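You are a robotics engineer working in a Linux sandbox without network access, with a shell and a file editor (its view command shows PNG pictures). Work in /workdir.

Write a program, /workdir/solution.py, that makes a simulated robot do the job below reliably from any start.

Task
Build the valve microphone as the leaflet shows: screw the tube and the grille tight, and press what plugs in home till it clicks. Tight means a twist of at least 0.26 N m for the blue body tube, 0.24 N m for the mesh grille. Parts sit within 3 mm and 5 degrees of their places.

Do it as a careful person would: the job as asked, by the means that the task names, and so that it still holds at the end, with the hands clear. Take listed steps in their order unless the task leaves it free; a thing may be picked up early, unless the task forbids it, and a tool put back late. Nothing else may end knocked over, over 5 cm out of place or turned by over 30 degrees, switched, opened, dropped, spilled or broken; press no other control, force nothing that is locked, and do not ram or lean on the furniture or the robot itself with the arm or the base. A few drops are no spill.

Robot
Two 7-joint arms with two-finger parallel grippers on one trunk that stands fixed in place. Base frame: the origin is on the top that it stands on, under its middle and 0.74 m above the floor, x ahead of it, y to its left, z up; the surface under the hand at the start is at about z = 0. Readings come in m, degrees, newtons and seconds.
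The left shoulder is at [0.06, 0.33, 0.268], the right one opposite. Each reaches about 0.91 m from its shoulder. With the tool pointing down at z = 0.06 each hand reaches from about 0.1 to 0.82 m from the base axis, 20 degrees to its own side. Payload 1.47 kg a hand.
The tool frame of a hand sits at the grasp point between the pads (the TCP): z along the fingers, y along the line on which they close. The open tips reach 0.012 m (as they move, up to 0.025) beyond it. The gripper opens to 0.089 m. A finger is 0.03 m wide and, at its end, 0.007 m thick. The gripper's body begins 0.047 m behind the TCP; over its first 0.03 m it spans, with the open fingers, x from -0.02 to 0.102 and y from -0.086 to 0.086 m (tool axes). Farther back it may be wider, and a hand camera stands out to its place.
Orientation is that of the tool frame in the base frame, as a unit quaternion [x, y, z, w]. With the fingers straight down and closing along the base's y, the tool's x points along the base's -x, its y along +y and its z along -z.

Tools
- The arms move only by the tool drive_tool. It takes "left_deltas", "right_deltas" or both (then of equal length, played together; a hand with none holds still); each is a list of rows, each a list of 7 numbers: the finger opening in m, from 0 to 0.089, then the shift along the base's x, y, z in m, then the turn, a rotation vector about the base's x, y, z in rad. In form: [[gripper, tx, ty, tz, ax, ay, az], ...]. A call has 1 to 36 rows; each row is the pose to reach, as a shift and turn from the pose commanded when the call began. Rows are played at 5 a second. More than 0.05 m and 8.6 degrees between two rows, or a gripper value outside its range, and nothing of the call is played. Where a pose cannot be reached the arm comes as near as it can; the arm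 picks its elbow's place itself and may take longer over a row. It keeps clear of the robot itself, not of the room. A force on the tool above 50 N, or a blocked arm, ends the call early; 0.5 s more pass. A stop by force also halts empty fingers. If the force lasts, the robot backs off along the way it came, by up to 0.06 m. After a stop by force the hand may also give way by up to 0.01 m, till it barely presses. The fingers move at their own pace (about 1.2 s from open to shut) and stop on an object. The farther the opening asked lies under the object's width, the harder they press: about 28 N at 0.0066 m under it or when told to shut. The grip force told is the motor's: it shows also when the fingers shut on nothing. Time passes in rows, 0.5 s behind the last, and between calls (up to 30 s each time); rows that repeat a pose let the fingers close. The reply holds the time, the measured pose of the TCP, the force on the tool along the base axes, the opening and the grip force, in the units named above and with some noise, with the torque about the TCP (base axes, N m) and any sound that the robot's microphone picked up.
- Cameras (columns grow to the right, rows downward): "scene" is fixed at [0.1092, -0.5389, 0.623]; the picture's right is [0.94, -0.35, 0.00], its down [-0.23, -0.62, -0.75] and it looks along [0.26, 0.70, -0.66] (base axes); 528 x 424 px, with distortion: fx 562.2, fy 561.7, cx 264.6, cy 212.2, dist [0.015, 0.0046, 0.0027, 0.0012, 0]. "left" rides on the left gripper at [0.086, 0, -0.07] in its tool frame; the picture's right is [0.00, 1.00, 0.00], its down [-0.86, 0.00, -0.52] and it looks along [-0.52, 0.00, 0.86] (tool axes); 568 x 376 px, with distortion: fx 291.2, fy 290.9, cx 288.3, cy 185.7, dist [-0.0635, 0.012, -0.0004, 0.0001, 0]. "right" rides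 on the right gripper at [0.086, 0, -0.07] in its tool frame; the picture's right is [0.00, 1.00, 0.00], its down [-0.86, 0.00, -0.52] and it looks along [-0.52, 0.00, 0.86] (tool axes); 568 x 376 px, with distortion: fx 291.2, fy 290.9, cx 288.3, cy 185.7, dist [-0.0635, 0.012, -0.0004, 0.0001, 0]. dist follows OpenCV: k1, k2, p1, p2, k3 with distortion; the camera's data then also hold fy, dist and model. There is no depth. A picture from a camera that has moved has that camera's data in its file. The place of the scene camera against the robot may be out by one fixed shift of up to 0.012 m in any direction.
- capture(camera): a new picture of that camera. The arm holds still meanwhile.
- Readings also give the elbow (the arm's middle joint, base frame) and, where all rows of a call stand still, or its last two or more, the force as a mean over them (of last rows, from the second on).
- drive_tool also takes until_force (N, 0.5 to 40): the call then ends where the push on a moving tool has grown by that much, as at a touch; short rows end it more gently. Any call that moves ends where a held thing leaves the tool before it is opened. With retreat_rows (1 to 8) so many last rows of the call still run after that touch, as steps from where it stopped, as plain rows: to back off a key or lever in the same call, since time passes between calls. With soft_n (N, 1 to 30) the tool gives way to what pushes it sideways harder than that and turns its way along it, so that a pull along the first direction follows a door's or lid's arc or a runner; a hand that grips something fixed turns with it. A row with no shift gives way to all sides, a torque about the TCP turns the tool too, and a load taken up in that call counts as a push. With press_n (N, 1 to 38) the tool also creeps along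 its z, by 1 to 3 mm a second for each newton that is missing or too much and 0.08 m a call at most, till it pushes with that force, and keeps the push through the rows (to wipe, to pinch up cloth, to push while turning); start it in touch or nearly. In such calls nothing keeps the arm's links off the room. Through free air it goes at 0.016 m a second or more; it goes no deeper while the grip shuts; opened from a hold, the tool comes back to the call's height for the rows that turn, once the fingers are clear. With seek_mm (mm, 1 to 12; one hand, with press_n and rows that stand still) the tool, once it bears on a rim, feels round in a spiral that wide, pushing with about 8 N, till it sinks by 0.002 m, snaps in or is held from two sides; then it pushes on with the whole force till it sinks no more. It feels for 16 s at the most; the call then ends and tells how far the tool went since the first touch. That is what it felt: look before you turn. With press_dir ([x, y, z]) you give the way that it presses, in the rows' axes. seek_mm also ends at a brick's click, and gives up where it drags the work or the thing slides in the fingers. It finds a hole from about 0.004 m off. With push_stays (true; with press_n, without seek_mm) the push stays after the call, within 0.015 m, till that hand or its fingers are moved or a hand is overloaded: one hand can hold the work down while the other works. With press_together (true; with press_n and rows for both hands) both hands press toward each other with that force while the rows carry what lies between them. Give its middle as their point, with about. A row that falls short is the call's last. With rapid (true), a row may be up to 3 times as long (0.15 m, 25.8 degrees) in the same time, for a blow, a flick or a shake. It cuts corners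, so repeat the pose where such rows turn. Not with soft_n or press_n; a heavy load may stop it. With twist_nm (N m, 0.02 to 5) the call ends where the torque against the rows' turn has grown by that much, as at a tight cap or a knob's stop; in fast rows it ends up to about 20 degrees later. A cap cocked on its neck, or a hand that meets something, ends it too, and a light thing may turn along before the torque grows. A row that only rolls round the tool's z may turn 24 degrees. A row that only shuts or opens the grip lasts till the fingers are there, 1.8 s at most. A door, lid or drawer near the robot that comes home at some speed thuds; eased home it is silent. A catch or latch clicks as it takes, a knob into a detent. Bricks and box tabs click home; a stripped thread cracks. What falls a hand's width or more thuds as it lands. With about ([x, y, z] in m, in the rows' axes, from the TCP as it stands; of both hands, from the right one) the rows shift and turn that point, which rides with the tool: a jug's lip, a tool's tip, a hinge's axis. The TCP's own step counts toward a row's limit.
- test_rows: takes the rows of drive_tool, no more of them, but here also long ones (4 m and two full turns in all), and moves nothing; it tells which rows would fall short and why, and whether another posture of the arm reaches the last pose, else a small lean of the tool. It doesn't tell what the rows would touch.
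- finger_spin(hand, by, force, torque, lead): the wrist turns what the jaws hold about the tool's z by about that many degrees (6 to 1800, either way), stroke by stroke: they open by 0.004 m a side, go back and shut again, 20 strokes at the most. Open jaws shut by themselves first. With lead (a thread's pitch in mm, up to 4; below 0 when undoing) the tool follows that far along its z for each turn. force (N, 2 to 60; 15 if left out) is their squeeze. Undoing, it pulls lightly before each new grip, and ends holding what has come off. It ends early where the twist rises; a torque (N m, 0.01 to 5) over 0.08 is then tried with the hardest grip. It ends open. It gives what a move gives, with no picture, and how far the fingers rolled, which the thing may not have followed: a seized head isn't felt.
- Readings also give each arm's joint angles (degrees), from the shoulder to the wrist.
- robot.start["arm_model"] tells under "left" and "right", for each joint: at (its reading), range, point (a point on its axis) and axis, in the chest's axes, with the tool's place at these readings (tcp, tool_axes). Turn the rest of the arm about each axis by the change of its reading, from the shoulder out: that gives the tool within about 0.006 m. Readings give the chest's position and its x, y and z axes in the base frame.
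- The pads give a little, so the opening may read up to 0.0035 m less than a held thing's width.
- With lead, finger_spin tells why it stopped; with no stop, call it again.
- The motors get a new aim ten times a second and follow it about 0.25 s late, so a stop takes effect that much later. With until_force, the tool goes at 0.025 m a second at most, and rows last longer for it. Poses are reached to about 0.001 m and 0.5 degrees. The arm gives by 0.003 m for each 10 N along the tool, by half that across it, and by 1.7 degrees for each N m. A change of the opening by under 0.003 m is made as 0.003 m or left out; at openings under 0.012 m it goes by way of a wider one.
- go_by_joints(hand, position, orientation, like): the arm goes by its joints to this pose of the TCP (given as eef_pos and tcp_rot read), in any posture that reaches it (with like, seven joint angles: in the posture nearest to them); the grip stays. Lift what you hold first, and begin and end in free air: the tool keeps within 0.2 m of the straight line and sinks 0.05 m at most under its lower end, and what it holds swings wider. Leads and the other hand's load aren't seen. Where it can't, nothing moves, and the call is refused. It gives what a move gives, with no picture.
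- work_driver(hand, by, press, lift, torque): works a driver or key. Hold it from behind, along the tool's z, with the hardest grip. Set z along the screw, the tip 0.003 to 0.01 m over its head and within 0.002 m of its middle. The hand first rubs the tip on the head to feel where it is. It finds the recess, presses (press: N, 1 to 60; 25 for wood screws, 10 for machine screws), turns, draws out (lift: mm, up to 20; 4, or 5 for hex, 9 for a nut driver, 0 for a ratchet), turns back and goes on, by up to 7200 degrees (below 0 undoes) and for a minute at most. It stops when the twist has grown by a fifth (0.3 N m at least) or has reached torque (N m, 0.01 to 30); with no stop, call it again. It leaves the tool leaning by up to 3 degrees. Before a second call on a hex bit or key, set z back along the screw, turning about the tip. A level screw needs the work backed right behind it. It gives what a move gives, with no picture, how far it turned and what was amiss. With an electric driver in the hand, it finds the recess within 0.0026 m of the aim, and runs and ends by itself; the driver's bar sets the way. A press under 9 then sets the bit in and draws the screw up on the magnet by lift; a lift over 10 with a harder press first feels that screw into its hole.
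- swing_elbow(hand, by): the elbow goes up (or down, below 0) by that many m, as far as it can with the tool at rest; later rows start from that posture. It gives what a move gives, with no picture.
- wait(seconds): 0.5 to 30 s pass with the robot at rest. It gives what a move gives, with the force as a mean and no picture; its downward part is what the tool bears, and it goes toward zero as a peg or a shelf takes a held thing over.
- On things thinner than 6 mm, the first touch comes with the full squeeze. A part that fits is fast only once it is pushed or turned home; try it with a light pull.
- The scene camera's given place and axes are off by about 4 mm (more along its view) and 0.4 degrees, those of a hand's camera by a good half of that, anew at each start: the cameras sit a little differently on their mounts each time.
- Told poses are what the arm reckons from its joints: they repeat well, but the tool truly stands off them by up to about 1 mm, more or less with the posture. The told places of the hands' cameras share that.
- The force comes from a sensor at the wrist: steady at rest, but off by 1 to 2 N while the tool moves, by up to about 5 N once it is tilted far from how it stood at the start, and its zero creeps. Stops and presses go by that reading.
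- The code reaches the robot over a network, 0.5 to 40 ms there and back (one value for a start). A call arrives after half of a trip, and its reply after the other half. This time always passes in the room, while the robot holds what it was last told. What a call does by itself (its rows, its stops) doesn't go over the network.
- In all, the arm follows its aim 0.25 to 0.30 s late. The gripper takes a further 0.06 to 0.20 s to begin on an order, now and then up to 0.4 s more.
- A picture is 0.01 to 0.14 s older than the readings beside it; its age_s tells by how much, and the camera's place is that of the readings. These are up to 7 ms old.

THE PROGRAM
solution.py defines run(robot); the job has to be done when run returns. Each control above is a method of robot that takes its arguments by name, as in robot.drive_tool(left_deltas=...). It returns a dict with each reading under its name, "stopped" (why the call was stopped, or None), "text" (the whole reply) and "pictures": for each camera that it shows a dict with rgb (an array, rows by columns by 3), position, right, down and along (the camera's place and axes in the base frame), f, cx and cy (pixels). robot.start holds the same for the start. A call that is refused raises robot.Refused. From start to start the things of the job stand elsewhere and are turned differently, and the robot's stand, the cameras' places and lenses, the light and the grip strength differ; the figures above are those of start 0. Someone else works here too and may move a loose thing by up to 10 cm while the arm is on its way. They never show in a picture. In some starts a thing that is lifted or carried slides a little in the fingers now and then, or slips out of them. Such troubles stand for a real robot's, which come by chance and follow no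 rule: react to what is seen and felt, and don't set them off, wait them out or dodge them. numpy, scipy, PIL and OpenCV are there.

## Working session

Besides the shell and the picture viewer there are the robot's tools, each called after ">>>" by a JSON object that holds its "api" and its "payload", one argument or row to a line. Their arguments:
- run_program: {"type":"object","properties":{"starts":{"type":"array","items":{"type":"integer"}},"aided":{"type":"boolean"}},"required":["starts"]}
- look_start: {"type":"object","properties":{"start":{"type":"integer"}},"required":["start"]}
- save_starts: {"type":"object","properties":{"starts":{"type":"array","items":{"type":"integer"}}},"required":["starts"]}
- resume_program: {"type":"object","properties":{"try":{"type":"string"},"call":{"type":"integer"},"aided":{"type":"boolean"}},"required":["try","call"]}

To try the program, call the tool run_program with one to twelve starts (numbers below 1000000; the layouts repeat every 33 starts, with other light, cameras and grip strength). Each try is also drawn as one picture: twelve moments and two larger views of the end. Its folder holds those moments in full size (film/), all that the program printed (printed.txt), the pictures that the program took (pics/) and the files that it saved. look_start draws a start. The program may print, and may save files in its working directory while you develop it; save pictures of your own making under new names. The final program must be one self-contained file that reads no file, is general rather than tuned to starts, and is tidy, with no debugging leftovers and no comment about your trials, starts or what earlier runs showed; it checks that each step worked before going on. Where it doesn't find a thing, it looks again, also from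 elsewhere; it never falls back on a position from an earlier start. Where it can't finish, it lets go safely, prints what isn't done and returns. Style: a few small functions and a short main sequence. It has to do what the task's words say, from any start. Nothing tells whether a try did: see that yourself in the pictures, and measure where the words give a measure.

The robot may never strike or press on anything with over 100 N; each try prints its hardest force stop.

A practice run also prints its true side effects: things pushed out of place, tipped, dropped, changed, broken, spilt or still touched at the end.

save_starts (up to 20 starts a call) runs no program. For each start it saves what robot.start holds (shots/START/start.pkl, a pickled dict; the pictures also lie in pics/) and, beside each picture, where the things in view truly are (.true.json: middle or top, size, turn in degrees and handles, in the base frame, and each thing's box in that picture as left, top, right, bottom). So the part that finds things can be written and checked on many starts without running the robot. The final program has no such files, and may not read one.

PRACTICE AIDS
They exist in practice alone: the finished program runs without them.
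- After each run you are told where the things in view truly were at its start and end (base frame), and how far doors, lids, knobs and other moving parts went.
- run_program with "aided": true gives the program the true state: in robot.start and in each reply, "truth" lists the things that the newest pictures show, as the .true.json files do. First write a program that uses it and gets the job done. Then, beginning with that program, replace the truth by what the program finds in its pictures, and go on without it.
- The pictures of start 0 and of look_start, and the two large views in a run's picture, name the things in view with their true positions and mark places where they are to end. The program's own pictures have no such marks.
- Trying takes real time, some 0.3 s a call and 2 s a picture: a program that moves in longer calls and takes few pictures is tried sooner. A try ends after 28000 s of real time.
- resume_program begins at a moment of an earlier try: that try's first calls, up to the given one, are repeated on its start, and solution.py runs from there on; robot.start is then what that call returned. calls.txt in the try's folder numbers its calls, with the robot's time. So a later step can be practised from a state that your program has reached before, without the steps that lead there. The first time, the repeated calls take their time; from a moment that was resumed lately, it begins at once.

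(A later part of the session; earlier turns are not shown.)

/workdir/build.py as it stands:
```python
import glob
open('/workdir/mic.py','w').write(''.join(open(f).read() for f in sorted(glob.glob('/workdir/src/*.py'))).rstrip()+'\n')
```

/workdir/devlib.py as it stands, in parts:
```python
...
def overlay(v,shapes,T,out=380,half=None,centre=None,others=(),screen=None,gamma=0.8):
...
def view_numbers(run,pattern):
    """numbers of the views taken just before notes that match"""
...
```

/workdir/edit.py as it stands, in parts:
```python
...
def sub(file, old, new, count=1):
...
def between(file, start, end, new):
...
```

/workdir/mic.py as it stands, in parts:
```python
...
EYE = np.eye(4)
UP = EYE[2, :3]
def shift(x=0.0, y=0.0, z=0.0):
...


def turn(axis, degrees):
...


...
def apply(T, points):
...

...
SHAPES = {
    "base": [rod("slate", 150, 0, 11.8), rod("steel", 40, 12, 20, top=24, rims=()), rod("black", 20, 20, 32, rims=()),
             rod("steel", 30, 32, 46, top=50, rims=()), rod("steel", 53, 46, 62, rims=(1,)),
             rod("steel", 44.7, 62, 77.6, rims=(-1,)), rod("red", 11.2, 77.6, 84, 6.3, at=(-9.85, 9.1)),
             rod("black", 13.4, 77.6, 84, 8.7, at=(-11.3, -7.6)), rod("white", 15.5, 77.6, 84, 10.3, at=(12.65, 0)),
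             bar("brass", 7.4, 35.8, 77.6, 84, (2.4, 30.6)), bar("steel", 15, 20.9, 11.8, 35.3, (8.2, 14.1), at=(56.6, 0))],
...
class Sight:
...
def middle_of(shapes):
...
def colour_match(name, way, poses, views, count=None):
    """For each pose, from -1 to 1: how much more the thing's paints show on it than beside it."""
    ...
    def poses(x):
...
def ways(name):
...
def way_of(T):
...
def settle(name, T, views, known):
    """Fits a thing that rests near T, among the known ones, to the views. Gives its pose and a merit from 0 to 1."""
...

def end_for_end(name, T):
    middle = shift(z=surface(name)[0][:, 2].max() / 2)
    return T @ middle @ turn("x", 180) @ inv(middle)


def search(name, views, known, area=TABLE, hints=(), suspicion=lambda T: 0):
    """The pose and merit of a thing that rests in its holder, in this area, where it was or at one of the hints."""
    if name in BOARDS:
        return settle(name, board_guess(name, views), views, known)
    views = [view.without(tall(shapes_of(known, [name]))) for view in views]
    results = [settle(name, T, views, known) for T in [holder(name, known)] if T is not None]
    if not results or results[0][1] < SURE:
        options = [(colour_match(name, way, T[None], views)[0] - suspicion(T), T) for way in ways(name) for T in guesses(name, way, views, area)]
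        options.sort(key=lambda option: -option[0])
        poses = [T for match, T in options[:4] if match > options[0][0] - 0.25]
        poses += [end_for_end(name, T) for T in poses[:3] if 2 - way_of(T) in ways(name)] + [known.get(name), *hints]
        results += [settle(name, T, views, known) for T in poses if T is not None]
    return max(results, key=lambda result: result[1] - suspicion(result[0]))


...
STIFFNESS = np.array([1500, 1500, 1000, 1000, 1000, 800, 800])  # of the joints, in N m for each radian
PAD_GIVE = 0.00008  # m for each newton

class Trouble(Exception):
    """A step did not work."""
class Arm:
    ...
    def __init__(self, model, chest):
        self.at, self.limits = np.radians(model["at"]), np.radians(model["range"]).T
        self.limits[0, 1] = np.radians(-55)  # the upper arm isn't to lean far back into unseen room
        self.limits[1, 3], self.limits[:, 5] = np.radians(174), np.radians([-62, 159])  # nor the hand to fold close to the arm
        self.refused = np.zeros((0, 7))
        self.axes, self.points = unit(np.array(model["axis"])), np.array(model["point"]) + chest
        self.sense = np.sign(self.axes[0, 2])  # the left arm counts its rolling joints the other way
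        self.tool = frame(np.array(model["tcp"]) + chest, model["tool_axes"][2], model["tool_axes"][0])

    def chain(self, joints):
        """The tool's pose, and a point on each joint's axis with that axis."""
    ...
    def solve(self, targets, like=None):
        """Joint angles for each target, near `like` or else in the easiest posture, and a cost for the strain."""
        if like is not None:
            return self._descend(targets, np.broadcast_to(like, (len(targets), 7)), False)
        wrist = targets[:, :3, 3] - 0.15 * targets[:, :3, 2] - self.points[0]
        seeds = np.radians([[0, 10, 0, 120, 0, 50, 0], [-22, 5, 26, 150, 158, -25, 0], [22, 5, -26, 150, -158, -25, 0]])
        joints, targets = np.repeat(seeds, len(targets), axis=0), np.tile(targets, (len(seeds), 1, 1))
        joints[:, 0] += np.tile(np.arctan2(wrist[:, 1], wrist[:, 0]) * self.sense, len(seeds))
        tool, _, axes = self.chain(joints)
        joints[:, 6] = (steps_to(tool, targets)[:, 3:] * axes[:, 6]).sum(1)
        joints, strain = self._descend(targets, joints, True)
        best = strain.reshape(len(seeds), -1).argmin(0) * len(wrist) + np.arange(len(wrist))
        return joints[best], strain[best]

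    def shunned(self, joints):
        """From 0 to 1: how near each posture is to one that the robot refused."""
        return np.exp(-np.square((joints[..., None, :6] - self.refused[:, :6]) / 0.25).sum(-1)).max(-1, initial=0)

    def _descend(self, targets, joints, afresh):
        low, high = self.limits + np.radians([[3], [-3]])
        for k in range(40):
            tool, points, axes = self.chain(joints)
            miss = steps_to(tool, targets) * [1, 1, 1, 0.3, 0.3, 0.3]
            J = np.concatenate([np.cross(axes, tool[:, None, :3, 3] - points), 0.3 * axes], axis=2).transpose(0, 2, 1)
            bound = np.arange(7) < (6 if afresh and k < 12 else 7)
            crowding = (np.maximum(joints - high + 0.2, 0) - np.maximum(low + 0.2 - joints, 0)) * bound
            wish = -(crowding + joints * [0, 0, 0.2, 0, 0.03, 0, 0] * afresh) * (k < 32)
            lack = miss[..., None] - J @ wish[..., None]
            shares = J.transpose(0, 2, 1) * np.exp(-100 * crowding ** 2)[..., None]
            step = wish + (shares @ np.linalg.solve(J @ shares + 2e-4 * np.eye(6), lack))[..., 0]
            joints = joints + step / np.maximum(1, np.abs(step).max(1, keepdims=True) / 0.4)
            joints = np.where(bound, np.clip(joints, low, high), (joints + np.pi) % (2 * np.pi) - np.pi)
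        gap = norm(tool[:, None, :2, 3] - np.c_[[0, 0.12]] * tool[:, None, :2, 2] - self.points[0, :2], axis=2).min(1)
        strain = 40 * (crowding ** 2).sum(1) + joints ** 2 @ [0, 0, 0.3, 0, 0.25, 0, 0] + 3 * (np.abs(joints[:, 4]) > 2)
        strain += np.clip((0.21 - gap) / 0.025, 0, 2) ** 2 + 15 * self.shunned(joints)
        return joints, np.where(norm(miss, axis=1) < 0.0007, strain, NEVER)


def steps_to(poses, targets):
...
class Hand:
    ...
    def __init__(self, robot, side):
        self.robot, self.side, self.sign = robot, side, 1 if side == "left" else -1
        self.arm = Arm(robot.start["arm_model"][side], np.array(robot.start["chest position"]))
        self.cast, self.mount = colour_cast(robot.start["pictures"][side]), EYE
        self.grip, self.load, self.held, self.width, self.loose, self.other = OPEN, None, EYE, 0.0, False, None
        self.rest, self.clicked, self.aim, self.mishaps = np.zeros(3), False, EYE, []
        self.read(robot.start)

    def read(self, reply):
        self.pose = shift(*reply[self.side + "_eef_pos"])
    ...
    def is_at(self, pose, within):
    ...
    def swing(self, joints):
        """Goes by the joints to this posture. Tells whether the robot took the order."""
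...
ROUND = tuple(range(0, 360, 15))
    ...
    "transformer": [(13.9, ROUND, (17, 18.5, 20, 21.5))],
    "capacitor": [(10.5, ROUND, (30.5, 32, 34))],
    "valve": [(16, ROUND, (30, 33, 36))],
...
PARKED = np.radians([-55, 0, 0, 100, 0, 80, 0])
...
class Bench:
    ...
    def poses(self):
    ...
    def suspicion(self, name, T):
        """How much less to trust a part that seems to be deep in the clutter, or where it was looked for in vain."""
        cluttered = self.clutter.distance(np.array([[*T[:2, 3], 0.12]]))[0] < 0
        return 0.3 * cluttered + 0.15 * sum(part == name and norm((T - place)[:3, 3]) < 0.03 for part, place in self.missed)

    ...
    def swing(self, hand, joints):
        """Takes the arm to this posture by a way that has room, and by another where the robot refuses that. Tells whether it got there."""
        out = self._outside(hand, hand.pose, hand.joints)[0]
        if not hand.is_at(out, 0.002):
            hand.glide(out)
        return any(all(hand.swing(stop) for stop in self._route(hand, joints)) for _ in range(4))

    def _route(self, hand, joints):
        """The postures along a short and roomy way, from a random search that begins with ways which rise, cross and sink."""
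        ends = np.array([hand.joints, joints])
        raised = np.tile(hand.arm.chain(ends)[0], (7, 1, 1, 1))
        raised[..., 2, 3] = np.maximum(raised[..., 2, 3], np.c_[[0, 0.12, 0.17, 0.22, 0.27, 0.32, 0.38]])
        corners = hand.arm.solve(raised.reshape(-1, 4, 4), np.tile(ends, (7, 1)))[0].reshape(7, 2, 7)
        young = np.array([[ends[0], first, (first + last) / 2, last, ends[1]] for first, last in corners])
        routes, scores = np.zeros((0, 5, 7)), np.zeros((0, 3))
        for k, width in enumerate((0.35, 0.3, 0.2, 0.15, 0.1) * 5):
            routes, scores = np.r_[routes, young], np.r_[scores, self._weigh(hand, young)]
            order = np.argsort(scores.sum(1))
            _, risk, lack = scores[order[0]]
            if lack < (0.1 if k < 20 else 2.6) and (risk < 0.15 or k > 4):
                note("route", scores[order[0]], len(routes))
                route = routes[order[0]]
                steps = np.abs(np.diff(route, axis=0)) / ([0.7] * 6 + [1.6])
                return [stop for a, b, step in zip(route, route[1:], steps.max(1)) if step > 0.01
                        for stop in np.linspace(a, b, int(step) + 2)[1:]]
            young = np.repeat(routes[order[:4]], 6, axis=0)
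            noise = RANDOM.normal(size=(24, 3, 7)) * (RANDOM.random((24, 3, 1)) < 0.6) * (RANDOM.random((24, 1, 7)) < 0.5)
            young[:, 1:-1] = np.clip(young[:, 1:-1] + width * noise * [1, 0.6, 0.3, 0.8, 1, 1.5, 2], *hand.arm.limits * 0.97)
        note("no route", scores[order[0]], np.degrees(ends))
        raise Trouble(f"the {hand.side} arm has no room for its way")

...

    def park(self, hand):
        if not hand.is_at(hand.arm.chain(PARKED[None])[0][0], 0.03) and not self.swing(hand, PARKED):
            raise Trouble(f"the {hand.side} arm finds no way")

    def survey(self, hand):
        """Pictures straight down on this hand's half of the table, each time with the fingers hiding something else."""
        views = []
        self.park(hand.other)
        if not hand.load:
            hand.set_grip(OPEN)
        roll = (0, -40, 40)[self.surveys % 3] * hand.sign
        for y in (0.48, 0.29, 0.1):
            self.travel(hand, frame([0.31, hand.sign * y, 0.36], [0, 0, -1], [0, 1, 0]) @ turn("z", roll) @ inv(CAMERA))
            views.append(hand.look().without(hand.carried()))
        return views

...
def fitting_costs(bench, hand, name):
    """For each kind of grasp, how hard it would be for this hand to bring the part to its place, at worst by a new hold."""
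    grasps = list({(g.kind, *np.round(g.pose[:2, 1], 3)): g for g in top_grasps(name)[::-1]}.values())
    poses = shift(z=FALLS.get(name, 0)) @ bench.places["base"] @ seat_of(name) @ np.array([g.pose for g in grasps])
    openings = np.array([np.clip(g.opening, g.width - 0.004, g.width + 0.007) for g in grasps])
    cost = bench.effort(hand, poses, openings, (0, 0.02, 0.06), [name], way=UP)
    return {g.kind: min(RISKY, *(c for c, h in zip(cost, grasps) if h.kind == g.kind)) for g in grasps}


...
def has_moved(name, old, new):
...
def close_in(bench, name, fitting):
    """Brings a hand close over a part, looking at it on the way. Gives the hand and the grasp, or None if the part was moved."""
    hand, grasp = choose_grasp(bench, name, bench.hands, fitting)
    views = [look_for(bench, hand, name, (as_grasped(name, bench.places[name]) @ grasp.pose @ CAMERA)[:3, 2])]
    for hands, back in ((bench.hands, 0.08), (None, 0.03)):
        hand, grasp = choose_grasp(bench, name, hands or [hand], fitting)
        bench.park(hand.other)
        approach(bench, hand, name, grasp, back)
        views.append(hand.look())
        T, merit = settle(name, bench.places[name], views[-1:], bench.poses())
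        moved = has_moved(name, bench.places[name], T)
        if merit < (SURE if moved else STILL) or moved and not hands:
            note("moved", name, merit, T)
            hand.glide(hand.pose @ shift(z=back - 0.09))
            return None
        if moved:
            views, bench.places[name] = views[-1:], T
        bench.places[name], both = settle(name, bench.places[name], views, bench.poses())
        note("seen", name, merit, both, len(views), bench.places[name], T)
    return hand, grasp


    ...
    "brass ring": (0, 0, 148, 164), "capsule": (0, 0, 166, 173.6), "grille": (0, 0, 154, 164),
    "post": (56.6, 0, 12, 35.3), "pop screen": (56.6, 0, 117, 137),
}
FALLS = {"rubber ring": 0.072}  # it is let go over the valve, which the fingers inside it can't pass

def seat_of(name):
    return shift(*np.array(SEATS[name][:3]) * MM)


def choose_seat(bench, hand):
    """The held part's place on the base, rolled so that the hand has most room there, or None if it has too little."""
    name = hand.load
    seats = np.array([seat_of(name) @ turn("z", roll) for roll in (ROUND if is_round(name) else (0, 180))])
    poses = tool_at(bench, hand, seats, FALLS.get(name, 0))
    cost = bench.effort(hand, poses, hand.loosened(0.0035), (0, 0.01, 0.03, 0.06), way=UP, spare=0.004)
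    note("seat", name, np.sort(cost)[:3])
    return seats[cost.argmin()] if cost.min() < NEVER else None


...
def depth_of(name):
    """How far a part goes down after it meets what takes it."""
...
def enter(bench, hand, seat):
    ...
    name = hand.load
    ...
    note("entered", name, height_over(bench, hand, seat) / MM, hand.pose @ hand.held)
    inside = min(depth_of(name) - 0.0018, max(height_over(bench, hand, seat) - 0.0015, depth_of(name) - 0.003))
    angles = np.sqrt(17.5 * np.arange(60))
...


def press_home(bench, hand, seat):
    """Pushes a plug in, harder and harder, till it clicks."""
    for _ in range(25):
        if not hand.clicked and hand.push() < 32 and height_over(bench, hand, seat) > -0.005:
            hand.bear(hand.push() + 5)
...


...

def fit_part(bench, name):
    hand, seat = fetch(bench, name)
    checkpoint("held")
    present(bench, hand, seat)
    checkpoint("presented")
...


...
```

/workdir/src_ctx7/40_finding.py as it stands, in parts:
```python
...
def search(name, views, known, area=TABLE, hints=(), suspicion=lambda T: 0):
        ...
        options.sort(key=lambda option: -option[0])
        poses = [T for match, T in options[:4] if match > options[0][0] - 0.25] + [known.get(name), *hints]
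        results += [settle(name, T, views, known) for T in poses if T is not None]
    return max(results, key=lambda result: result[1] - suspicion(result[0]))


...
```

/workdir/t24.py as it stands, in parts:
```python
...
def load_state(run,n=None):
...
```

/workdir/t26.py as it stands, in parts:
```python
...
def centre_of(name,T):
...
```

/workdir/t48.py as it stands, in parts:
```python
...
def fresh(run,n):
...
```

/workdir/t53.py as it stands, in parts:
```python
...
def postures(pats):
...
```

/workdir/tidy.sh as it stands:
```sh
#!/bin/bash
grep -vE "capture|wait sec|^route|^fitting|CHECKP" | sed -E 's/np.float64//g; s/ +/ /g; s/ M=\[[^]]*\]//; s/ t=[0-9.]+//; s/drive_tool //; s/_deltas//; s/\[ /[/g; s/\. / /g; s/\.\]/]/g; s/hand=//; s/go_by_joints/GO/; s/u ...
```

```bash
cd /workdir && export OMP_NUM_THREADS=1 OPENBLAS_NUM_THREADS=1 && python tr.py 034_start21 12 "TROUBLE the right" 2 200; grep -B9 "relate circuit" runs/034_start18/log.txt | head -12 | ./tidy.sh 150; ls runs/034_start18/state* runs/034_start21/state* | sed 's/.*state//; s/.pkl//' | sort -n | tr '\n' ' '
```

```text
----- 034_start21
 #1024 REFUSED go_by_joints right [-37 -19 -21 140 -83 -4 -27]: it found no way there; nothing moved
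route [2.16 0.07 0 ] 31
 #1025 go_by_joints right -> p=[375.9 -609.8 380.5] F=[-1.1 0.9 -0.2] w=52.6 g=26.8 q=[-56 -22 -6 125 -137 -38 11] dq=1 
 #1025 REFUSED go_by_joints right [-44 -21 -4 130 -112 -0 -2]: it found no way there; nothing moved
route [2.03 0.19 0 ] 127
 #1026 go_by_joints right -> p=[392.2 -298.9 440.7] F=[-1.1 -1.3 -0.4] w=52.6 g=26.4 q=[-27 -34 -4 129 -127 -60 22] dq=0 
 #1027 go_by_joints right -> p=[478 -374.4 554.8] F=[-0.7 -0.6 -0.1] w=52.6 g=26.6 q=[-25 -37 -6 130 -100 -31 18] dq=2 
 #1027 REFUSED go_by_joints right [-27 -39 -6 132 -71 -3 15]: it found no way there; nothing moved
route [1.6 0.03 0 ] 31
 #1028 go_by_joints right -> p=[334.8 -174.6 627.3] F=[-1 -2.7 0.1] w=52.6 g=27.4 q=[-20 -47 -1 125 -100 -60 18] dq=0 
 #1029 go_by_joints right -> p=[479 -124.2 626 ] F=[-1.2 -2.5 0.4] w=52.6 g=27.3 q=[-36 -35 25 125 -67 -47 13] dq=42 
 #1029 REFUSED go_by_joints right [30 -15 2 135 -22 4 -34]: it found no way there; nothing moved
TROUBLE the right arm finds no way
----- 034_start21
 #1069 go_by_joints left -> p=[347.4 222.6 237.4] F=[-0.9 0.6 -0.8] w=88.9 g=0.1 q=[9 -3 20 119 -10 98 80] dq=9 
 #1070 go_by_joints left -> p=[348 173.1 223.7] F=[-1 0.6 -1.7] w=88.9 g=0.0 q=[-6 6 43 114 -11 100 -1] dq=2 
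 #1071 go_by_joints left -> p=[343.6 122.2 226.2] F=[-0.7 0.2 -1.4] w=88.9 g=0.0 q=[-15 14 60 108 -12 101 -81] dq=2 
 #1072 go_by_joints left -> p=[337.7 76.8 254.6] F=[-0.8 0.3 -1.1] w=88.9 g=0.0 q=[-24 25 78 102 -15 104 -160] dq=0 
found beige board 0.45 c=[308.8 84.8 10.4] tilt=0.0 TRUE [310 85 11] tilt=0 yaw=-90.0
found purple board 0.54 c=[310.5 -404.8 16.3] tilt=0.0 TRUE [310 -405 17] tilt=0 yaw=-90.0
found base 0.40 c=[275 -139.7 42.1] tilt=0.0 TRUE [275 -138 42] tilt=0 yaw=-94.0
found pop screen 0.59 c=[371 -480.1 61 ] tilt=0.3 TRUE [370 -480 62] tilt=0 yaw=-90.0
found post 0.61 c=[370.6 -396.8 71 ] tilt=0.2 TRUE [370 -397 72] tilt=0 yaw=-90.0
hand over grille 0.00 (53, 0) 2.13 [0.23 0.21 0.11]
no route [2.36 3.11 3.99] [[-60.7 0 5.7 100.1 -0.2 79.9 0.2 ]
 [58.92 25.43 0.99 137.45 -35.76 -37.14 51.31]]
TROUBLE the right arm has no room for its way
 #443 GO left -> p=[304.3 645.1 762.1] F=[4.9 1 1.4] w=22.4 g=0.1 q=[-94 -30 23 130 -10 -60 -115] dq=2 
 #444 GO left -> p=[566.6 427.7 372 ] F=[3.2 1.2 -1 ] w=22.4 g=0.2 q=[-76 -23 45 147 -48 -41 -102] dq=3 
 #445 GO left -> p=[355.7 189.3 62.6] F=[1.5 1.3 -0.6] w=22.4 g=0.0 q=[-62 -15 67 162 -92 -22 -83] dq=4 
 #446 GO left -> p=[340.2 63.2 124.5] F=[0.5 1.5 -0.7] w=22.4 g=0.1 q=[-53 11 62 162 -75 -33 -103] dq=2 
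 #447 GO left -> p=[334.8 -0.6 161 ] F=[0.9 1.8 -0.4] w=22.4 g=0.0 q=[-43 41 57 160 -62 -41 -121] dq=1 
 #448 GO left -> p=[307.7 -41.4 118.3] F=[1.2 2 0 ] w=22.4 g=0.1 q=[-31 69 50 159 -48 -49 -138] dq=3 
in hand circuit board 0.53 c=[358.4 -158.4 190.5] tilt=0.4 c=[358.1 -159.2 191 ] tilt=0.3 0.26 TRUE [358 -160 192] tilt=0 yaw=-24.0
relate circuit board [0.63 0 0.44 0.55] [-0.51 0.01 0.55] [-0.01 0.25 -0.01] [1.04 -0.45 -0.69] [-0.06 0 0.06] [-0.17 -0.1 -0.58] c=[358.2 -158.9 191 
 #451 right=2x[0 1.28 -0.13 -0.7 -0.31 -0.39 -0.07] -> p=[367.7 -140.6 236.7] F=[-0.7 -0.5 -2.6] w=22.1 g=27.8 
 #452 right=7x[0 -0.12 -0.43 -54.1 -0.08 0.15 -0.07] uf=4 -> p=[367.3 -140.5 182.4] F=[-0.2 -0.4 -2.5] w=22.1 g=27.9 
0 0 98 107 123 134 158 161 244 255 273 277 302 306 355 373 373 392 403 427 430 459 542 560 589 611 635 649 706 727 749 763 786 806 820 871 896 998 1193 1219 1264 1277 1301 1329 1356 1382 1408 
```

```bash
cd /workdir && export OMP_NUM_THREADS=1 OPENBLAS_NUM_THREADS=1 && cat > ed2.py <<'EOF'
from edit import *
sub('50','np.radians([-62, 159])  # nor the hand to fold close to the arm','np.radians([8, 159])  # nor the wrist to fold up or pass its dead point')
between('50','        wrist = targets[:, :3, 3] - 0.15','    def shunned(','''        wrist = targets[:, :3, 3] - 0.15 * targets[:, :3, 2] - self.points[0]
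        joints = np.tile(np.radians([0, 10, 0, 120, 0, 60, 0]), (len(targets), 1))
        joints[:, 0] = np.arctan2(wrist[:, 1], wrist[:, 0]) * self.sense
        tool, _, axes = self.chain(joints)
        joints[:, 6] = (steps_to(tool, targets)[:, 3:] * axes[:, 6]).sum(1)
        return self._descend(targets, joints, True)

''')
between('50','        gap = norm(tool[:, None, :2, 3]','        return joints, np.where','''        upper = np.stack([points[:, 1] - 0.1 * UP] + [points[:, 1] + share * (points[:, 2] - points[:, 1]) for share in (0, 0.3, 0.6)], 1)
        gap = norm(apply(tool, FLANKS)[:, :, None] - upper[:, None], axis=3).min((1, 2))
        strain = 40 * (crowding ** 2).sum(1) + joints ** 2 @ [0, 0, 0.3, 0, 0.25, 0, 0] + np.square((0.13 - gap).clip(0) / 0.012)
        strain += 15 * self.shunned(joints)
''')
sub('50','PAD_GIVE =','FLANKS = np.array([[0, -0.09, -0.08], [0, 0.09, -0.08], [0.1, 0, -0.08]])  # what the robot keeps away from its shoulder\nPAD_GIVE =')
# seats
sub('55','"capacitor": [(10.5, ROUND, (30.5, 32, 34))]','"capacitor": [(10.5, ROUND, (32.5, 34))]')
sub('70','shift(z=FALLS.get(name, 0))','shift(z=FALLS.get(name, PRESSED))')
sub('80','seats, FALLS.get(name, 0))','seats, FALLS.get(name, PRESSED))')
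sub('80','"post": (56.6, 0, 12, 35.3)','"post": (56.6, 0, 14.4, 35.3)')
sub('80','''

def seat_of''','''PRESSED = -0.003  # a hand that presses comes so much lower than what it holds


def seat_of''')
sub('80','''    for _ in range(25):
        if not hand.clicked''','''    for _ in range(60):
        if not hand.clicked''')
sub('80','depth_of(name) - 0.003))','depth_of(name) - max(0.003, 0.3 * depth_of(name))))')
# flips
between('40','def end_for_end(','def search(','''def either_way(name, T, views, known):
    """Like settle, for a thing that may also be there end for end."""
    T, merit = settle(name, T, views, known)
    if 2 - way_of(T) not in ways(name):
        return T, merit
    middle = shift(*middle_of(SHAPES[name]))
    turned, other = settle(name, T @ middle @ turn("x", 180) @ inv(middle), views, known)
    return (turned, other) if other > merit + 0.02 else (T, merit)


''')
between('40','        poses = [T for match, T in options[:4]','    return max(results','''        poses = [T for match, T in options[:4] if match > options[0][0] - 0.25] + [known.get(name), *hints]
        results += [either_way(name, T, views, known) for T in poses if T is not None]
''')
sub('70','bench.places[name], both = settle(name, bench.places[name], views, bench.poses())','bench.places[name], both = (either_way if hands else settle)(name, bench.places[name], views, bench.poses())')
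sub('90','''def fit_part(bench, name):
''','''def fit_part(bench, name):
    if name in bench.fitted:
        return
''')
sub('60','''        return 0.3 * cluttered + 0.15 * sum(part == name and norm((T - place)[:3, 3]) < 0.03 for part, place in self.missed)''',
'''        misses = sum(part == name and norm((T - place)[:3, 3]) < 0.03 for part, place in self.missed)
        return 0.3 * cluttered + 0.15 * misses - 0.1 * (name in self.places and not has_moved(name, self.places[name], T))''')
sub('60','"""How much less to trust a part that seems to be deep in the clutter, or where it was looked for in vain."""','"""How much less to trust a part that seems to be deep in the clutter, where it was looked for in vain, or not where it was."""')
EOF
python ed2.py && python build.py && (python t38.py 033_start1 033_start2 > o1.txt 2>&1 &) ; python t38.py 033_start3 033_start9 029_start4 029_start7 029_start8 031_start11 031_start13 031_start15 031_start16 031_start22; sleep 3; cat o1.txt
```

```text
029_start4 21s transformer 13.4 (own 9.4, fit [0.0, 0.0]) loose 28; capacitor 8.6 (own 6.8, fit [0.0, 0.0]) loose 43
029_start7 12s capsule 10.4 (own 5.0, fit [0.0, 0.0]) loose 32
029_start8 24s capsule 10.6 (own 7.3, fit [0.0, 0.0]) loose 32
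031_start11 17s 
031_start13 10s circuit board 7.4 (own 6.0, fit [0.0, 0.0]) loose 30
031_start15 25s capsule 7.1 (own 6.5, fit [0.0, 0.0]) loose 32; grille 12.1 (own 1.2, fit [1.3, 0.0]) (54, -78) 54
031_start16 11s 
031_start22 20s capsule 10.8 (own 7.6, fit [0.0, 0.0]) loose 32
033_start3 31s circuit board 14.5 (own 6.1, fit [0.0, 0.0]) loose 5
033_start9 13s 
033_start1 21s 
033_start12 11s 
033_start14 16s circuit board 7.4 (own 6.1, fit [0.0, 0.0]) loose 5; capsule 12.1 (own 3.3, fit [0.0, 0.0]) (32, 90) 32
033_start18 30s rubber ring 7.6 (own 6.7, fit [0.0, 0.0]) loose 6; grille NONE
033_start19 20s capacitor 10.1 (own 8.2, fit [0.0, 0.0]) loose 43; capsule 7.3 (own 6.1, fit [0.0, 0.0]) loose 32; post 14.5 (own 0.0, fit [13.8, 14.0]) (13.9, 0) 14
033_start20 18s circuit board 8.1 (own 6.0, fit [0.0, 0.0]) loose 30; rubber ring 14.8 (own 0.3, fit [14.0, 9.5]) (22, 0) 22; tube 10.0 (own 0.0, fit [14.0, 9.5]) (51.8, 90) 52; capsule 9.6 (own 6.8, fit [0.0, 0.5]) loose 41; grille 16.8 (own 0.0, fit [14.0, 9.4]) (53, 0) 53
033_start21 28s circuit board 10.9 (own 6.1, fit [0.0, 0.0]) loose 5
```

```bash
cd /workdir && export OMP_NUM_THREADS=1 OPENBLAS_NUM_THREADS=1 && cat > t61.py <<'EOF'
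from t53 import *
D=postures(['034','033','032','031','029']); ok=np.array([d[3] for d in D]); Q=np.array([d[2] for d in D])
F=np.array([d[4] if d[4] is not None else d[2] for d in D])
e6=[-70,-45,-30,-20,-10,0,10,20,30,45,100,150,180]; e5=[0,20,45,70,110,140,180]
print('rows J6, cols |J5|',e5)
for a,b in zip(e6,e6[1:]):
    print(f'{a:4d}',*[f'{(~ok[m]).sum():3d}/{m.sum():<5d}' for c,d in zip(e5,e5[1:]) for m in [(Q[:,5]>=a)&(Q[:,5]<b)&(abs(Q[:,4])>=c)&(abs(Q[:,4])<d)]])
seen=set()
for d in D:
    if not d[3] and d[2][5]<100 and d[4] is not None:
        key=(d[0],tuple(np.round(d[2]/15)))
        if key not in seen: seen.add(key); print(d[0][:3],d[0][9:],d[1][0],d[4].astype(int),'->',d[2].astype(int))
EOF
python t61.py | head -60
```

```text
rows J6, cols |J5| [0, 20, 45, 70, 110, 140, 180]
 -70   0/4       1/7       0/18      3/65      0/13      0/29   
 -45   0/5       1/15      0/31      1/52      0/30      1/17   
 -30   0/17      1/16      0/13      0/27      0/18      0/10   
 -20   0/17      0/37      0/23      3/35      0/3       2/6    
 -10   0/4       0/24      2/21      6/31      0/9       0/2    
   0   0/14      1/28      1/16      5/15      3/12      1/3    
  10   0/16      1/28      5/28      4/20      0/5       0/1    
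  20   0/39      0/21      1/21      1/18      0/4       0/1    
  30   0/273     0/62      1/28      0/16      0/5       0/1    
  45   1/5787    0/1154    4/416     0/108     0/4       0/2    
 100  18/1682   17/338     3/62      0/19      0/1       0/0    
 150   3/25      2/14      3/6       0/0       0/0       0/0    
029 1 r [ 39   8   8 132 -86 -30 -84] -> [ 42   6   6 128 -63  -8 -26]
029 1 r [  40    2    9  113 -112  -35  -38] -> [ 43   2   6 113 -95  -8  44]
029 3 l [ 27 -17 -18 137 140 -27 -18] -> [ 21 -12 -10 135 113   7 -43]
029 4 l [  22  -17  -22  119 -104  -14   95] -> [ 25 -14 -18 118 -63  10  96]
029 4 l [-32 -17  12 130 141 -24  68] -> [-15 -13   7 128 109  10  20]
029 7 r [ 34 -14  -8 124 132 -24 -10] -> [ 41  -1  -6 103  95  10 -24]
033 1 r [ -59   36   71  166  -27  -57 -114] -> [-85  22  84 169 -36 -60 -94]
033 1 r [ 36  13  19 131 -73  -9 -88] -> [  52   27   11  139  -28  -37 -138]
033 14 r [ 52  12   2 135 -14  11 -34] -> [ 32   7   9 156 -29 -26  11]
033 14 l [  -6  -21    8  139 -103  -15   84] -> [  0 -22   9 136 -78   7  44]
033 14 r [ -21  -33   29  161 -130  -35   30] -> [  -4  -21   20  155 -100   -6   41]
033 14 r [   4  -14   13  135 -114  -27   50] -> [ 31  -2   7 123 -91   6  80]
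033 18 r [ 23   8  15 125 -67  -9 -50] -> [  5  -2  23 147 -91 -43 -94]
033 19 l [ -28  -28    8  146 -103  -11  -70] -> [-22 -25   6 144 -68  13 -41]
033 19 r [ 34   2  12 137 -53 -12 -60] -> [ 51   8   3 122 -36  15 -14]
033 20 r [  33   21   22   90 -102  -12  -53] -> [ 39  28  25  74 -74  23 -35]
033 20 r [  33   21   22   90 -102  -12  -53] -> [ 22  24  21  88 -79 -52 -91]
033 21 r [  -7  -40  -49  139  126  -25 -141] -> [   4  -26  -38  138  103   10 -104]
033 21 r [  -2  -21  -44  101  130  -36 -132] -> [ -15  -22  -32  109  106    5 -100]
033 21 r [ -35  -20   -7  131 -132  -24    8] -> [-29 -17  -7 127 -96  12   0]
033 21 r [-47 -18  -1 131 -82 -20 -58] -> [-30 -16   1 130 -59  20 -37]
033 3 l [-105   42  101  161 -157  -13   58] -> [ -87   56   76  162 -155  -19   53]
033 3 l [-105   42  101  161 -158  -13   58] -> [ -96   50   89  162 -159    1   59]
033 3 l [-105   42  101  161 -158  -13   58] -> [-105   40  102  164 -148  -35   52]
033 3 l [-105   42  101  161 -158  -13   58] -> [-105   42  101  161 -163  -13   60]
033 3 l [ 19  -6  10 133 -78 -21 -46] -> [ 35  -8   6 129 -51  11 -11]
033 3 l [  13   -6   18  113 -128  -24    8] -> [ 27  -7  12 110 -95   4  22]
033 3 l [  40  -10   14  105 -122  -34   21] -> [ 48  -4  11 103 -94 -18  27]
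034 0 r [ -8   8  70 159  18 -24 159] -> [ 29 -14  34 148  45   5 142]
034 0 r [ 42 -10  -6 134 -83 -16 -51] -> [ 53  -3  -5 122 -54  14 -30]
034 0 r [  19   -9   19  114 -133  -23    6] -> [  34   -4   12  105 -101    5    9]
034 1 r [ 37  16   9 129 -89 -30 -85] -> [ 39  13   9 126 -67  -7 -25]
034 1 r [  46    6    4  104 -132  -42  -29] -> [  47    5    4  103 -100  -12   17]
034 1 r [  24  -21   -8  137  -51   20 -170] -> [  31  -12   -1  129  -85  -13 -130]
034 14 r [-22   6  39 136 -84 -47  88] -> [ -26   45   60  131 -106  -60  103]
034 14 r [-20  37  44 132 -81 -47 110] -> [-18  67  48 128 -76 -48 132]
034 14 r [ -31   24   65  111 -101  -24  132] -> [-40  33  74 134 -76  -6 146]
034 21 r [ -41  -22  -22  142 -122  -25  -13] -> [-37 -19 -21 140 -83  -4 -27]
034 21 r [ -56  -22   -6  125 -137  -38   11] -> [ -44  -21   -4  130 -112    0   -2]
034 21 r [ -25  -37   -6  130 -100  -31   18] -> [-27 -39  -6 132 -71  -3  15]
034 21 r [-36 -35  25 125 -67 -47  13] -> [ 30 -15   2 135 -22   4 -34]
034 3 l [-34 -37  29 166  29  60 -38] -> [-71 -45  62 168  61  65 -70]
034 3 l [  23  -24  -25  119 -133  -33  159] -> [ 26 -27 -21 129 -97  -7 153]
034 3 l [ 40  35   5  58  18 114  38] -> [48 35  0 58 18 99 93]
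034 3 l [  24    0   11  130  -70  -14 -121] -> [  67   -8  -20  123  -55   16 -134]
034 3 l [  36    3    2  109 -142  -16  -45] -> [  60   -4  -11  109 -114    9  -72]
034 3 l [ 94 -10 -30 101 -87  -6 -95] -> [ 121  -24  -45  101  -55   33 -126]
```

```bash
cd /workdir && export OMP_NUM_THREADS=1 OPENBLAS_NUM_THREADS=1 && cat > ed3.py <<'EOF'
from edit import *
sub('50','np.radians([8, 159])  # nor the wrist to fold up or pass its dead point','np.radians([-62, 159])  # nor the hand to fold close to the arm')
between('50','        wrist = targets[:, :3, 3] - 0.15','    def shunned(','''        wrist = targets[:, :3, 3] - 0.15 * targets[:, :3, 2] - self.points[0]
        seeds = np.radians([[0, 10, 0, 120, 0, 50, 0], [-22, 5, 26, 150, 158, -25, 0], [22, 5, -26, 150, -158, -25, 0]])
        joints, targets = np.repeat(seeds, len(targets), axis=0), np.tile(targets, (len(seeds), 1, 1))
        joints[:, 0] += np.tile(np.arctan2(wrist[:, 1], wrist[:, 0]) * self.sense, len(seeds))
        tool, _, axes = self.chain(joints)
        joints[:, 6] = (steps_to(tool, targets)[:, 3:] * axes[:, 6]).sum(1)
        joints, strain = self._descend(targets, joints, True)
        best = strain.reshape(len(seeds), -1).argmin(0) * len(wrist) + np.arange(len(wrist))
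        return joints[best], strain[best]

''')
sub('50','strain += 15 * self.shunned(joints)','strain += np.interp(joints[:, 5], (0.1, 0.4), (3.5, 0)) + 15 * self.shunned(joints)')
sub('60','for stop in self._route(hand, joints)) for _ in range(4))','for stop in self._route(hand, joints)) for _ in range(6))')
sub('60','''for first, last in corners])
''','''for first, last in corners]
                         + [[ends[0], *hand.route[-2:0:-1], ends[1]]])
''')
sub('60','route = routes[order[0]]','route = hand.route = routes[order[0]]')
sub('50','''self.aim, self.mishaps = np.zeros(3), False, EYE, []
        self.read(robot.start)
''','''self.aim, self.mishaps = np.zeros(3), False, EYE, []
        self.read(robot.start)
        self.route = np.tile(self.joints, (5, 1))
''')
sub('60','begins with ways which rise, cross and sink."""','begins with the way back and with ways over the top."""')
between('60','    def park(self','    def survey(','''    def park(self, hand):
        """Takes the hand out of the way, and first the other one if there is no room else."""
        for arms in ([hand], [hand.other, hand]):
            with suppress(Trouble):
                if all(h.is_at(h.arm.chain(PARKED[None])[0][0], 0.03) or self.swing(h, PARKED) for h in arms):
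                    return
        raise Trouble(f"the {hand.side} arm finds no way back")

''')
EOF
cat src/00_head.py; grep -n "hands\b.*dict\|__dict__" tail.py
```

```text
"""Builds the valve microphone of the leaflet."""
from collections import namedtuple
from copy import copy
from functools import cache, partial
from itertools import product

import cv2
import numpy as np
from numpy.linalg import inv, norm
from scipy.ndimage import distance_transform_edt, gaussian_filter
from scipy.spatial import KDTree
from scipy.spatial.transform import Rotation

76:                 hands=[{k: v for k, v in h.__dict__.items() if k not in ('robot', 'other', 'arm')} for h in BENCH.hands])
93:            h.__dict__.update(d)
```

```bash
cd /workdir && export OMP_NUM_THREADS=1 OPENBLAS_NUM_THREADS=1 && python - <<'EOF'
s=open('ed3.py').read()
s=s[:s.index("between('60','    def park(self'")]
s=s.replace("""sub('60','for stop in self._route(hand, joints)) for _ in range(4))','for stop in self._route(hand, joints)) for _ in range(6))')\n""","")
s+='''
sub('60',"""        return any(all(hand.swing(stop) for stop in self._route(hand, joints)) for _ in range(4))
""","""        for _ in range(6):
            stops = self._route(hand, joints)
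            if stops is None or all(hand.swing(stop) for stop in stops):
                return stops is not None
        return False
""")
sub('60',"""        raise Trouble(f"the {hand.side} arm has no room for its way")
""","""        return None
""")
between('60','    def park(self','    def survey(',"""    def park(self, hand):
        \\"\\"\\"Takes the hand out of the way, and first the other one if there is no room else.\\"\\"\\"
        def parked(h):
            return h.is_at(h.arm.chain(PARKED[None])[0][0], 0.03) or self.swing(h, PARKED)

        if not (parked(hand) or parked(hand.other) and parked(hand)):
            raise Trouble(f"the {hand.side} arm finds no way back")

""")
'''
open('ed3.py','w').write(s)
EOF
python ed3.py && python build.py && cat > t62.py <<'EOF'
from t26 import *
mic.note=lambda *a: print(*a)
b=load_state('034_start18',459); h=b.hands[0]; o=b.hands[1]
o.load=None; b.fitted['circuit board']=seat_of('circuit board'); o.opening=0.0288
o.pose=shift(z=0.021)@o.pose; o.joints=o.arm.solve(o.pose[None],o.joints)[0][0]
h.route=np.tile(h.joints,(5,1))
print(np.degrees(h.joints))
for k in range(3):
    t=time.time(); r=b._route(h,PARKED); print(time.time()-t)
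EOF
python t62.py; (python t38.py 033_start18 033_start19 033_start20 > o1.txt 2>&1 &) ; python t38.py 029_start4 033_start14 031_start22; sleep 12; cat o1.txt
```

```text
[ -31.2   68.5   49.9  158.6  -47.9  -49.3 -137.6]
no route [2.4  7.49 4.43] [[ -31.2   68.5   49.9  158.6  -47.9  -49.3 -137.6]
 [ -55.     0.     0.   100.     0.    80.     0. ]]
3.5031588077545166
route [3.47 3.47 0.  ] 512
3.2495522499084473
no route [3.31 9.34 4.41] [[ -31.2   68.5   49.9  158.6  -47.9  -49.3 -137.6]
 [ -55.     0.     0.   100.     0.    80.     0. ]]
4.463671445846558
029_start4 23s transformer 13.4 (own 9.4, fit [0.0, 0.0]) loose 28; capacitor 8.6 (own 6.8, fit [0.0, 0.0]) loose 43
031_start22 18s capsule 10.8 (own 7.6, fit [0.0, 0.0]) loose 32
033_start14 16s circuit board 7.4 (own 6.1, fit [0.0, 0.0]) loose 5; capsule 10.8 (own 2.8, fit [0.0, 0.0]) (32, 75) 32
033_start18 26s rubber ring 7.6 (own 6.7, fit [0.0, 0.0]) loose 6; grille 13.9 (own 4.4, fit [0.0, 0.0]) (54, 78) 54
033_start19 20s capacitor 10.1 (own 8.2, fit [0.0, 0.0]) loose 43; capsule 7.3 (own 6.1, fit [0.0, 0.0]) loose 32; post 9.0 (own 2.2, fit [13.8, 5.7]) (7.8, 45) 8
033_start20 16s circuit board 8.1 (own 6.0, fit [0.0, 0.0]) loose 30; rubber ring 14.8 (own 0.3, fit [14.0, 9.5]) (22, 0) 22; tube 10.0 (own 0.0, fit [14.0, 9.5]) (51.8, 90) 52; capsule 9.6 (own 6.8, fit [0.0, 0.7]) loose 41; grille 16.2 (own 0.0, fit [14.0, 9.4]) (53, 0) 53
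```

```bash
cd /workdir && python tr.py 034_start1 9 TROUBLE 1 190; python tr.py 034_start21 8 "TROUBLE the fingers" 1 190; python tr.py 034_start0 7 TROUBLE 1 190; python tr.py 034_start5 8 "TROUBLE the fingers" 1 190;  python tr.py 034_start5 5 "above 50|exceed|50 N" 1 220
```

```text
----- 034_start1
 #387 left=7x[42 17.11 -4.65 -49.92 1.25 -0.94 -0.19] until_force=8 -> p=[337 164.1 61.4] F=[-0.4 0 0.1] w=41.6 g=0.1 
seen circuit board 0.80 0.76 3 c=[335.8 173.2 9.7] tilt=92.4 c=[335.4 173.7 9 ] tilt=92.7 TRUE [336 173 9] tilt=93 yaw=63.0
 #390 left=3x[42 -0.14 2.63 -9.7 -0.68 -0.04 0.17] until_force=8 -> p=[336.5 167.3 52.3] F=[-0.5 -0.1 0.2] w=41.6 g=0.1 
 #391 left=12x[42 0.66 2.06 -20.43 -0.04 0.2 -0.39] until_force=3.5 -> p=[337.5 168.7 31.5] F=[-0.2 -0.2 0.2] w=41.6 g=0.0 
 #392 left=3x[0 0 0 0 0 0 0] -> p=[338 168.7 32.6] F=[0.11 0.28 2.06] w=30.0 g=27.8 
 #393 left=7x[0 -0.76 -3.88 29.74 0 0 0 ] until_force=15 -> p=[336.1 165.1 61 ] F=[-0.2 0 -0.2] w=30.0 g=27.8 
in hand circuit board 0.62 c=[333.6 170 37.6] tilt=92.8 c=[334.4 169.8 39 ] tilt=92.3 0.41 TRUE [334 170 38] tilt=93 yaw=63.0
put down circuit board 0.19 [0.22 0.01 0.04] 0.08
 #396 left=3x[0 -0.25 -1.29 9.91 0 0 0 ] until_force=8 -> p=[336.7 164 71 ] F=[-0.1 0.2 0 ] w=0.0 g=22.8 stopped in row 3 (left hand): the held thing left the tool
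TROUBLE the circuit board slipped from the fingers
----- 034_start21
seen circuit board 0.76 0.81 2 c=[424.3 113 7.9] tilt=90.6 c=[424.2 112.7 8.3] tilt=91.0 TRUE [424 113 8] tilt=91 yaw=174.0
choices circuit board ('left', (13.33), 6.09, 'loose', 5)
 #438 left=6x[11.8 -2.95 0.12 -49.47 -0.67 -3.87 -0.11] until_force=8 -> p=[425.4 170.2 58.9] F=[-0.2 -0.2 -0.5] w=11.7 g=0.0 
seen circuit board 0.71 0.79 3 c=[424.1 113.2 7.5] tilt=90.1 c=[423.9 113.2 8.2] tilt=90.9 TRUE [424 113 8] tilt=91 yaw=174.0
 #441 left=3x[11.8 0.78 0.08 -9.97 0.55 -0.15 0.41] until_force=8 -> p=[426.1 170.6 48.7] F=[0.4 -0.1 -0.7] w=11.7 g=0.1 
 #442 left=11x[11.8 1.79 -0.52 -19.5 0.1 0.2 -0.1 ] until_force=3.5 -> p=[426.6 170.2 33.6] F=[0.2 0 -0.4] w=11.7 g=0.0 stopped in row 10 (left hand): the force on the tool changed by as muc
 #443 left=2x[11.8 -0.04 0 0.5 0 0 0 ] -> p=[426.6 170.3 33.6] F=[0 -0.2 -0.7] w=11.7 g=0.1 
 #444 left=3x[0 0 0 0 0 0 0] -> p=[427.4 169.7 34.1] F=[0.26 -0.24 -0.94] w=0.0 g=22.4 
TROUBLE the fingers did not close on the circuit board as they should
----- 034_start0
 #278 right=3x[17.9 0 0 0 0 0 0 ] -> p=[226.8 193.5 134.3] F=[0.22 0.64 -0.45] w=17.7 g=0.1 
 #279 right=5x[17.9 0 0 19.87 0 0 0 ] until_force=8 -> p=[226.9 193.9 154 ] F=[0.1 0.7 -0.5] w=17.7 g=0.1 
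DONE capacitor c=[224.8 186 97.6] tilt=0.2 TRUE [225 187 99] tilt=0 yaw=-115.0
route [0.71 0 0 ] 7
 #282 go_by_joints left -> p=[431.4 462 231.9] F=[0.3 0.4 0.3] w=30.9 g=0.1 q=[-22 6 -2 108 6 91 -44] dq=2 
 #283 go_by_joints left -> p=[334.6 723.6 331.4] F=[-0.2 0.4 0.2] w=30.9 g=0.0 q=[-36 0 -19 100 -0 80 0] dq=19 
== CHECKPOINT 283 valve cpu=79
TROUBLE no hand reaches the valve
----- 034_start5
seen capsule 0.57 0.64 2 c=[275.8 -350.8 15.3] tilt=88.4 c=[275.7 -351.1 15.1] tilt=89.9 TRUE [273 -345 15] tilt=90 yaw=-15.0
choices capsule ('right', (11.61), 5.75, 'loose', 32)
 #773 right=6x[44 13.03 7.21 -46.63 -2.84 -0.23 0.83] until_force=8 -> p=[267.5 -350.4 67.4] F=[0.4 0.6 -0.2] w=44.0 g=0.2 
seen capsule 0.34 0.60 3 c=[275.8 -350.8 15.2] tilt=89.0 c=[275.9 -350.7 15.3] tilt=89.4 TRUE [273 -345 15] tilt=90 yaw=-15.0
 #776 right=3x[44 2.21 1.1 -10.23 -0.52 -0.28 -0.61] until_force=8 -> p=[270.2 -349.5 57.4] F=[0.3 0.7 -0.1] w=44.0 g=0.0 
 #777 right=12x[44 3.99 1.3 -19.58 0.18 -0.08 0.18] until_force=3.5 -> p=[274.1 -347.8 42 ] F=[0.3 0.4 0.5] w=44.0 g=0.1 stopped in row 11 (right hand): the force on the tool changed by as m
 #778 right=2x[44 -0.36 -0.1 1.57 0 0 0 ] -> p=[272.7 -348.6 42.8] F=[0.5 0.7 -0.5] w=44.0 g=0.1 
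 #779 right=3x[0 0 0 0 0 0 0] -> p=[273.2 -350.2 48.8] F=[-1.23 1.24 7.46] w=0.0 g=19.9 stopped in row 3 (right hand): the force on the tool passed its limit at 50 N 
TROUBLE the fingers did not close on the capsule as they should
----- 034_start5
 #773 right=6x[44 13.03 7.21 -46.63 -2.84 -0.23 0.83] until_force=8 -> p=[267.5 -350.4 67.4] F=[0.4 0.6 -0.2] w=44.0 g=0.2 
seen capsule 0.34 0.60 3 c=[275.8 -350.8 15.2] tilt=89.0 c=[275.9 -350.7 15.3] tilt=89.4 TRUE [273 -345 15] tilt=90 yaw=-15.0
 #776 right=3x[44 2.21 1.1 -10.23 -0.52 -0.28 -0.61] until_force=8 -> p=[270.2 -349.5 57.4] F=[0.3 0.7 -0.1] w=44.0 g=0.0 
 #777 right=12x[44 3.99 1.3 -19.58 0.18 -0.08 0.18] until_force=3.5 -> p=[274.1 -347.8 42 ] F=[0.3 0.4 0.5] w=44.0 g=0.1 stopped in row 11 (right hand): the force on the tool changed by as much as was asked
 #778 right=2x[44 -0.36 -0.1 1.57 0 0 0 ] -> p=[272.7 -348.6 42.8] F=[0.5 0.7 -0.5] w=44.0 g=0.1 
 #779 right=3x[0 0 0 0 0 0 0] -> p=[273.2 -350.2 48.8] F=[-1.23 1.24 7.46] w=0.0 g=19.9 stopped in row 3 (right hand): the force on the tool passed its limit at 50 N 
```

```bash
cd /workdir && export OMP_NUM_THREADS=1 OPENBLAS_NUM_THREADS=1 && grep "found valve" runs/034_start0/log.txt | ./tidy.sh; grep "found capsule\|looked for capsule" runs/034_start5/log.txt | ./tidy.sh; cat > t63.py <<'EOF'
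from t48 import *
run,name=sys.argv[1],'capsule'; ims=[];ims2=[]
def spun(T,a):
    m=shift(z=0.025); return T@m@turn('x',a)@inv(m)
for pat,k in (('looked for '+name,0),('seen '+name,0),('seen '+name,1)):
    n=view_numbers(run,pat)[k][0][-1]; v=fresh(run,n); known=v.d['places']; T=known[name]
    R=[settle(name,spun(T,a),[v],known) for a in range(0,360,45)]
    print(n,[(round(m,2),round(colour_match(name,way_of(U),U[None],[v])[0],2)) for U,m in R])
    c=centre_of(name,T); half=0.04/norm(v.pose[:3,3]-c)*290
    ims.append(overlay(v,SHAPES[name],R[0][0],380,half,c)); ims2.append(overlay(v,SHAPES[name],max(R,key=lambda r:r[1])[0],380,half,c))
cv2.imwrite('v/a.png',np.vstack([np.hstack(ims),np.hstack(ims2)]))
EOF
python t63.py 034_start5 | sed 's/np.float64//g; s/array//g'
```

```text
found valve 0.33 c=[106.5 354.6 8.5] tilt=88.6 TRUE [265 497 37] tilt=0 yaw=-94.0
found valve 0.39 c=[263.2 496.3 27.2] tilt=4.2 TRUE [265 497 37] tilt=0 yaw=-94.0
found capsule 0.72 c=[273.5 -344 14.9] tilt=86.9 TRUE [273 -345 15] tilt=90 yaw=-15.0
looked for capsule 0.59 c=[273.2 -349.2 11.6] tilt=87.1 TRUE [273 -345 15] tilt=90 yaw=-15.0
found capsule 0.74 c=[275.6 -346 15.2] tilt=88.1 TRUE [275 -346 15] tilt=90 yaw=-15.0
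looked for capsule 0.79 c=[275.7 -345.9 15.6] tilt=87.5 TRUE [275 -346 15] tilt=90 yaw=-15.0
761 [((0.61), (0.41)), ((0.56), (0.32)), ((0.56), (0.45)), ((0.52), (0.47)), ((0.49), (0.34)), ((0.56), (0.44)), ((0.59), (0.53)), ((0.57), (0.41))]
772 [((0.59), (0.57)), ((0.63), (0.61)), ((0.63), (0.58)), ((0.57), (0.42)), ((0.56), (0.41)), ((0.6), (0.5)), ((0.66), (0.64)), ((0.6), (0.56))]
775 [((0.32), (0.06)), ((0.35), (0.18)), ((0.38), (0.22)), ((0.26), (0.01)), ((0.28), (0.04)), ((0.31), (0.08)), ((0.4), (0.15)), ((0.31), (0.05))]
```

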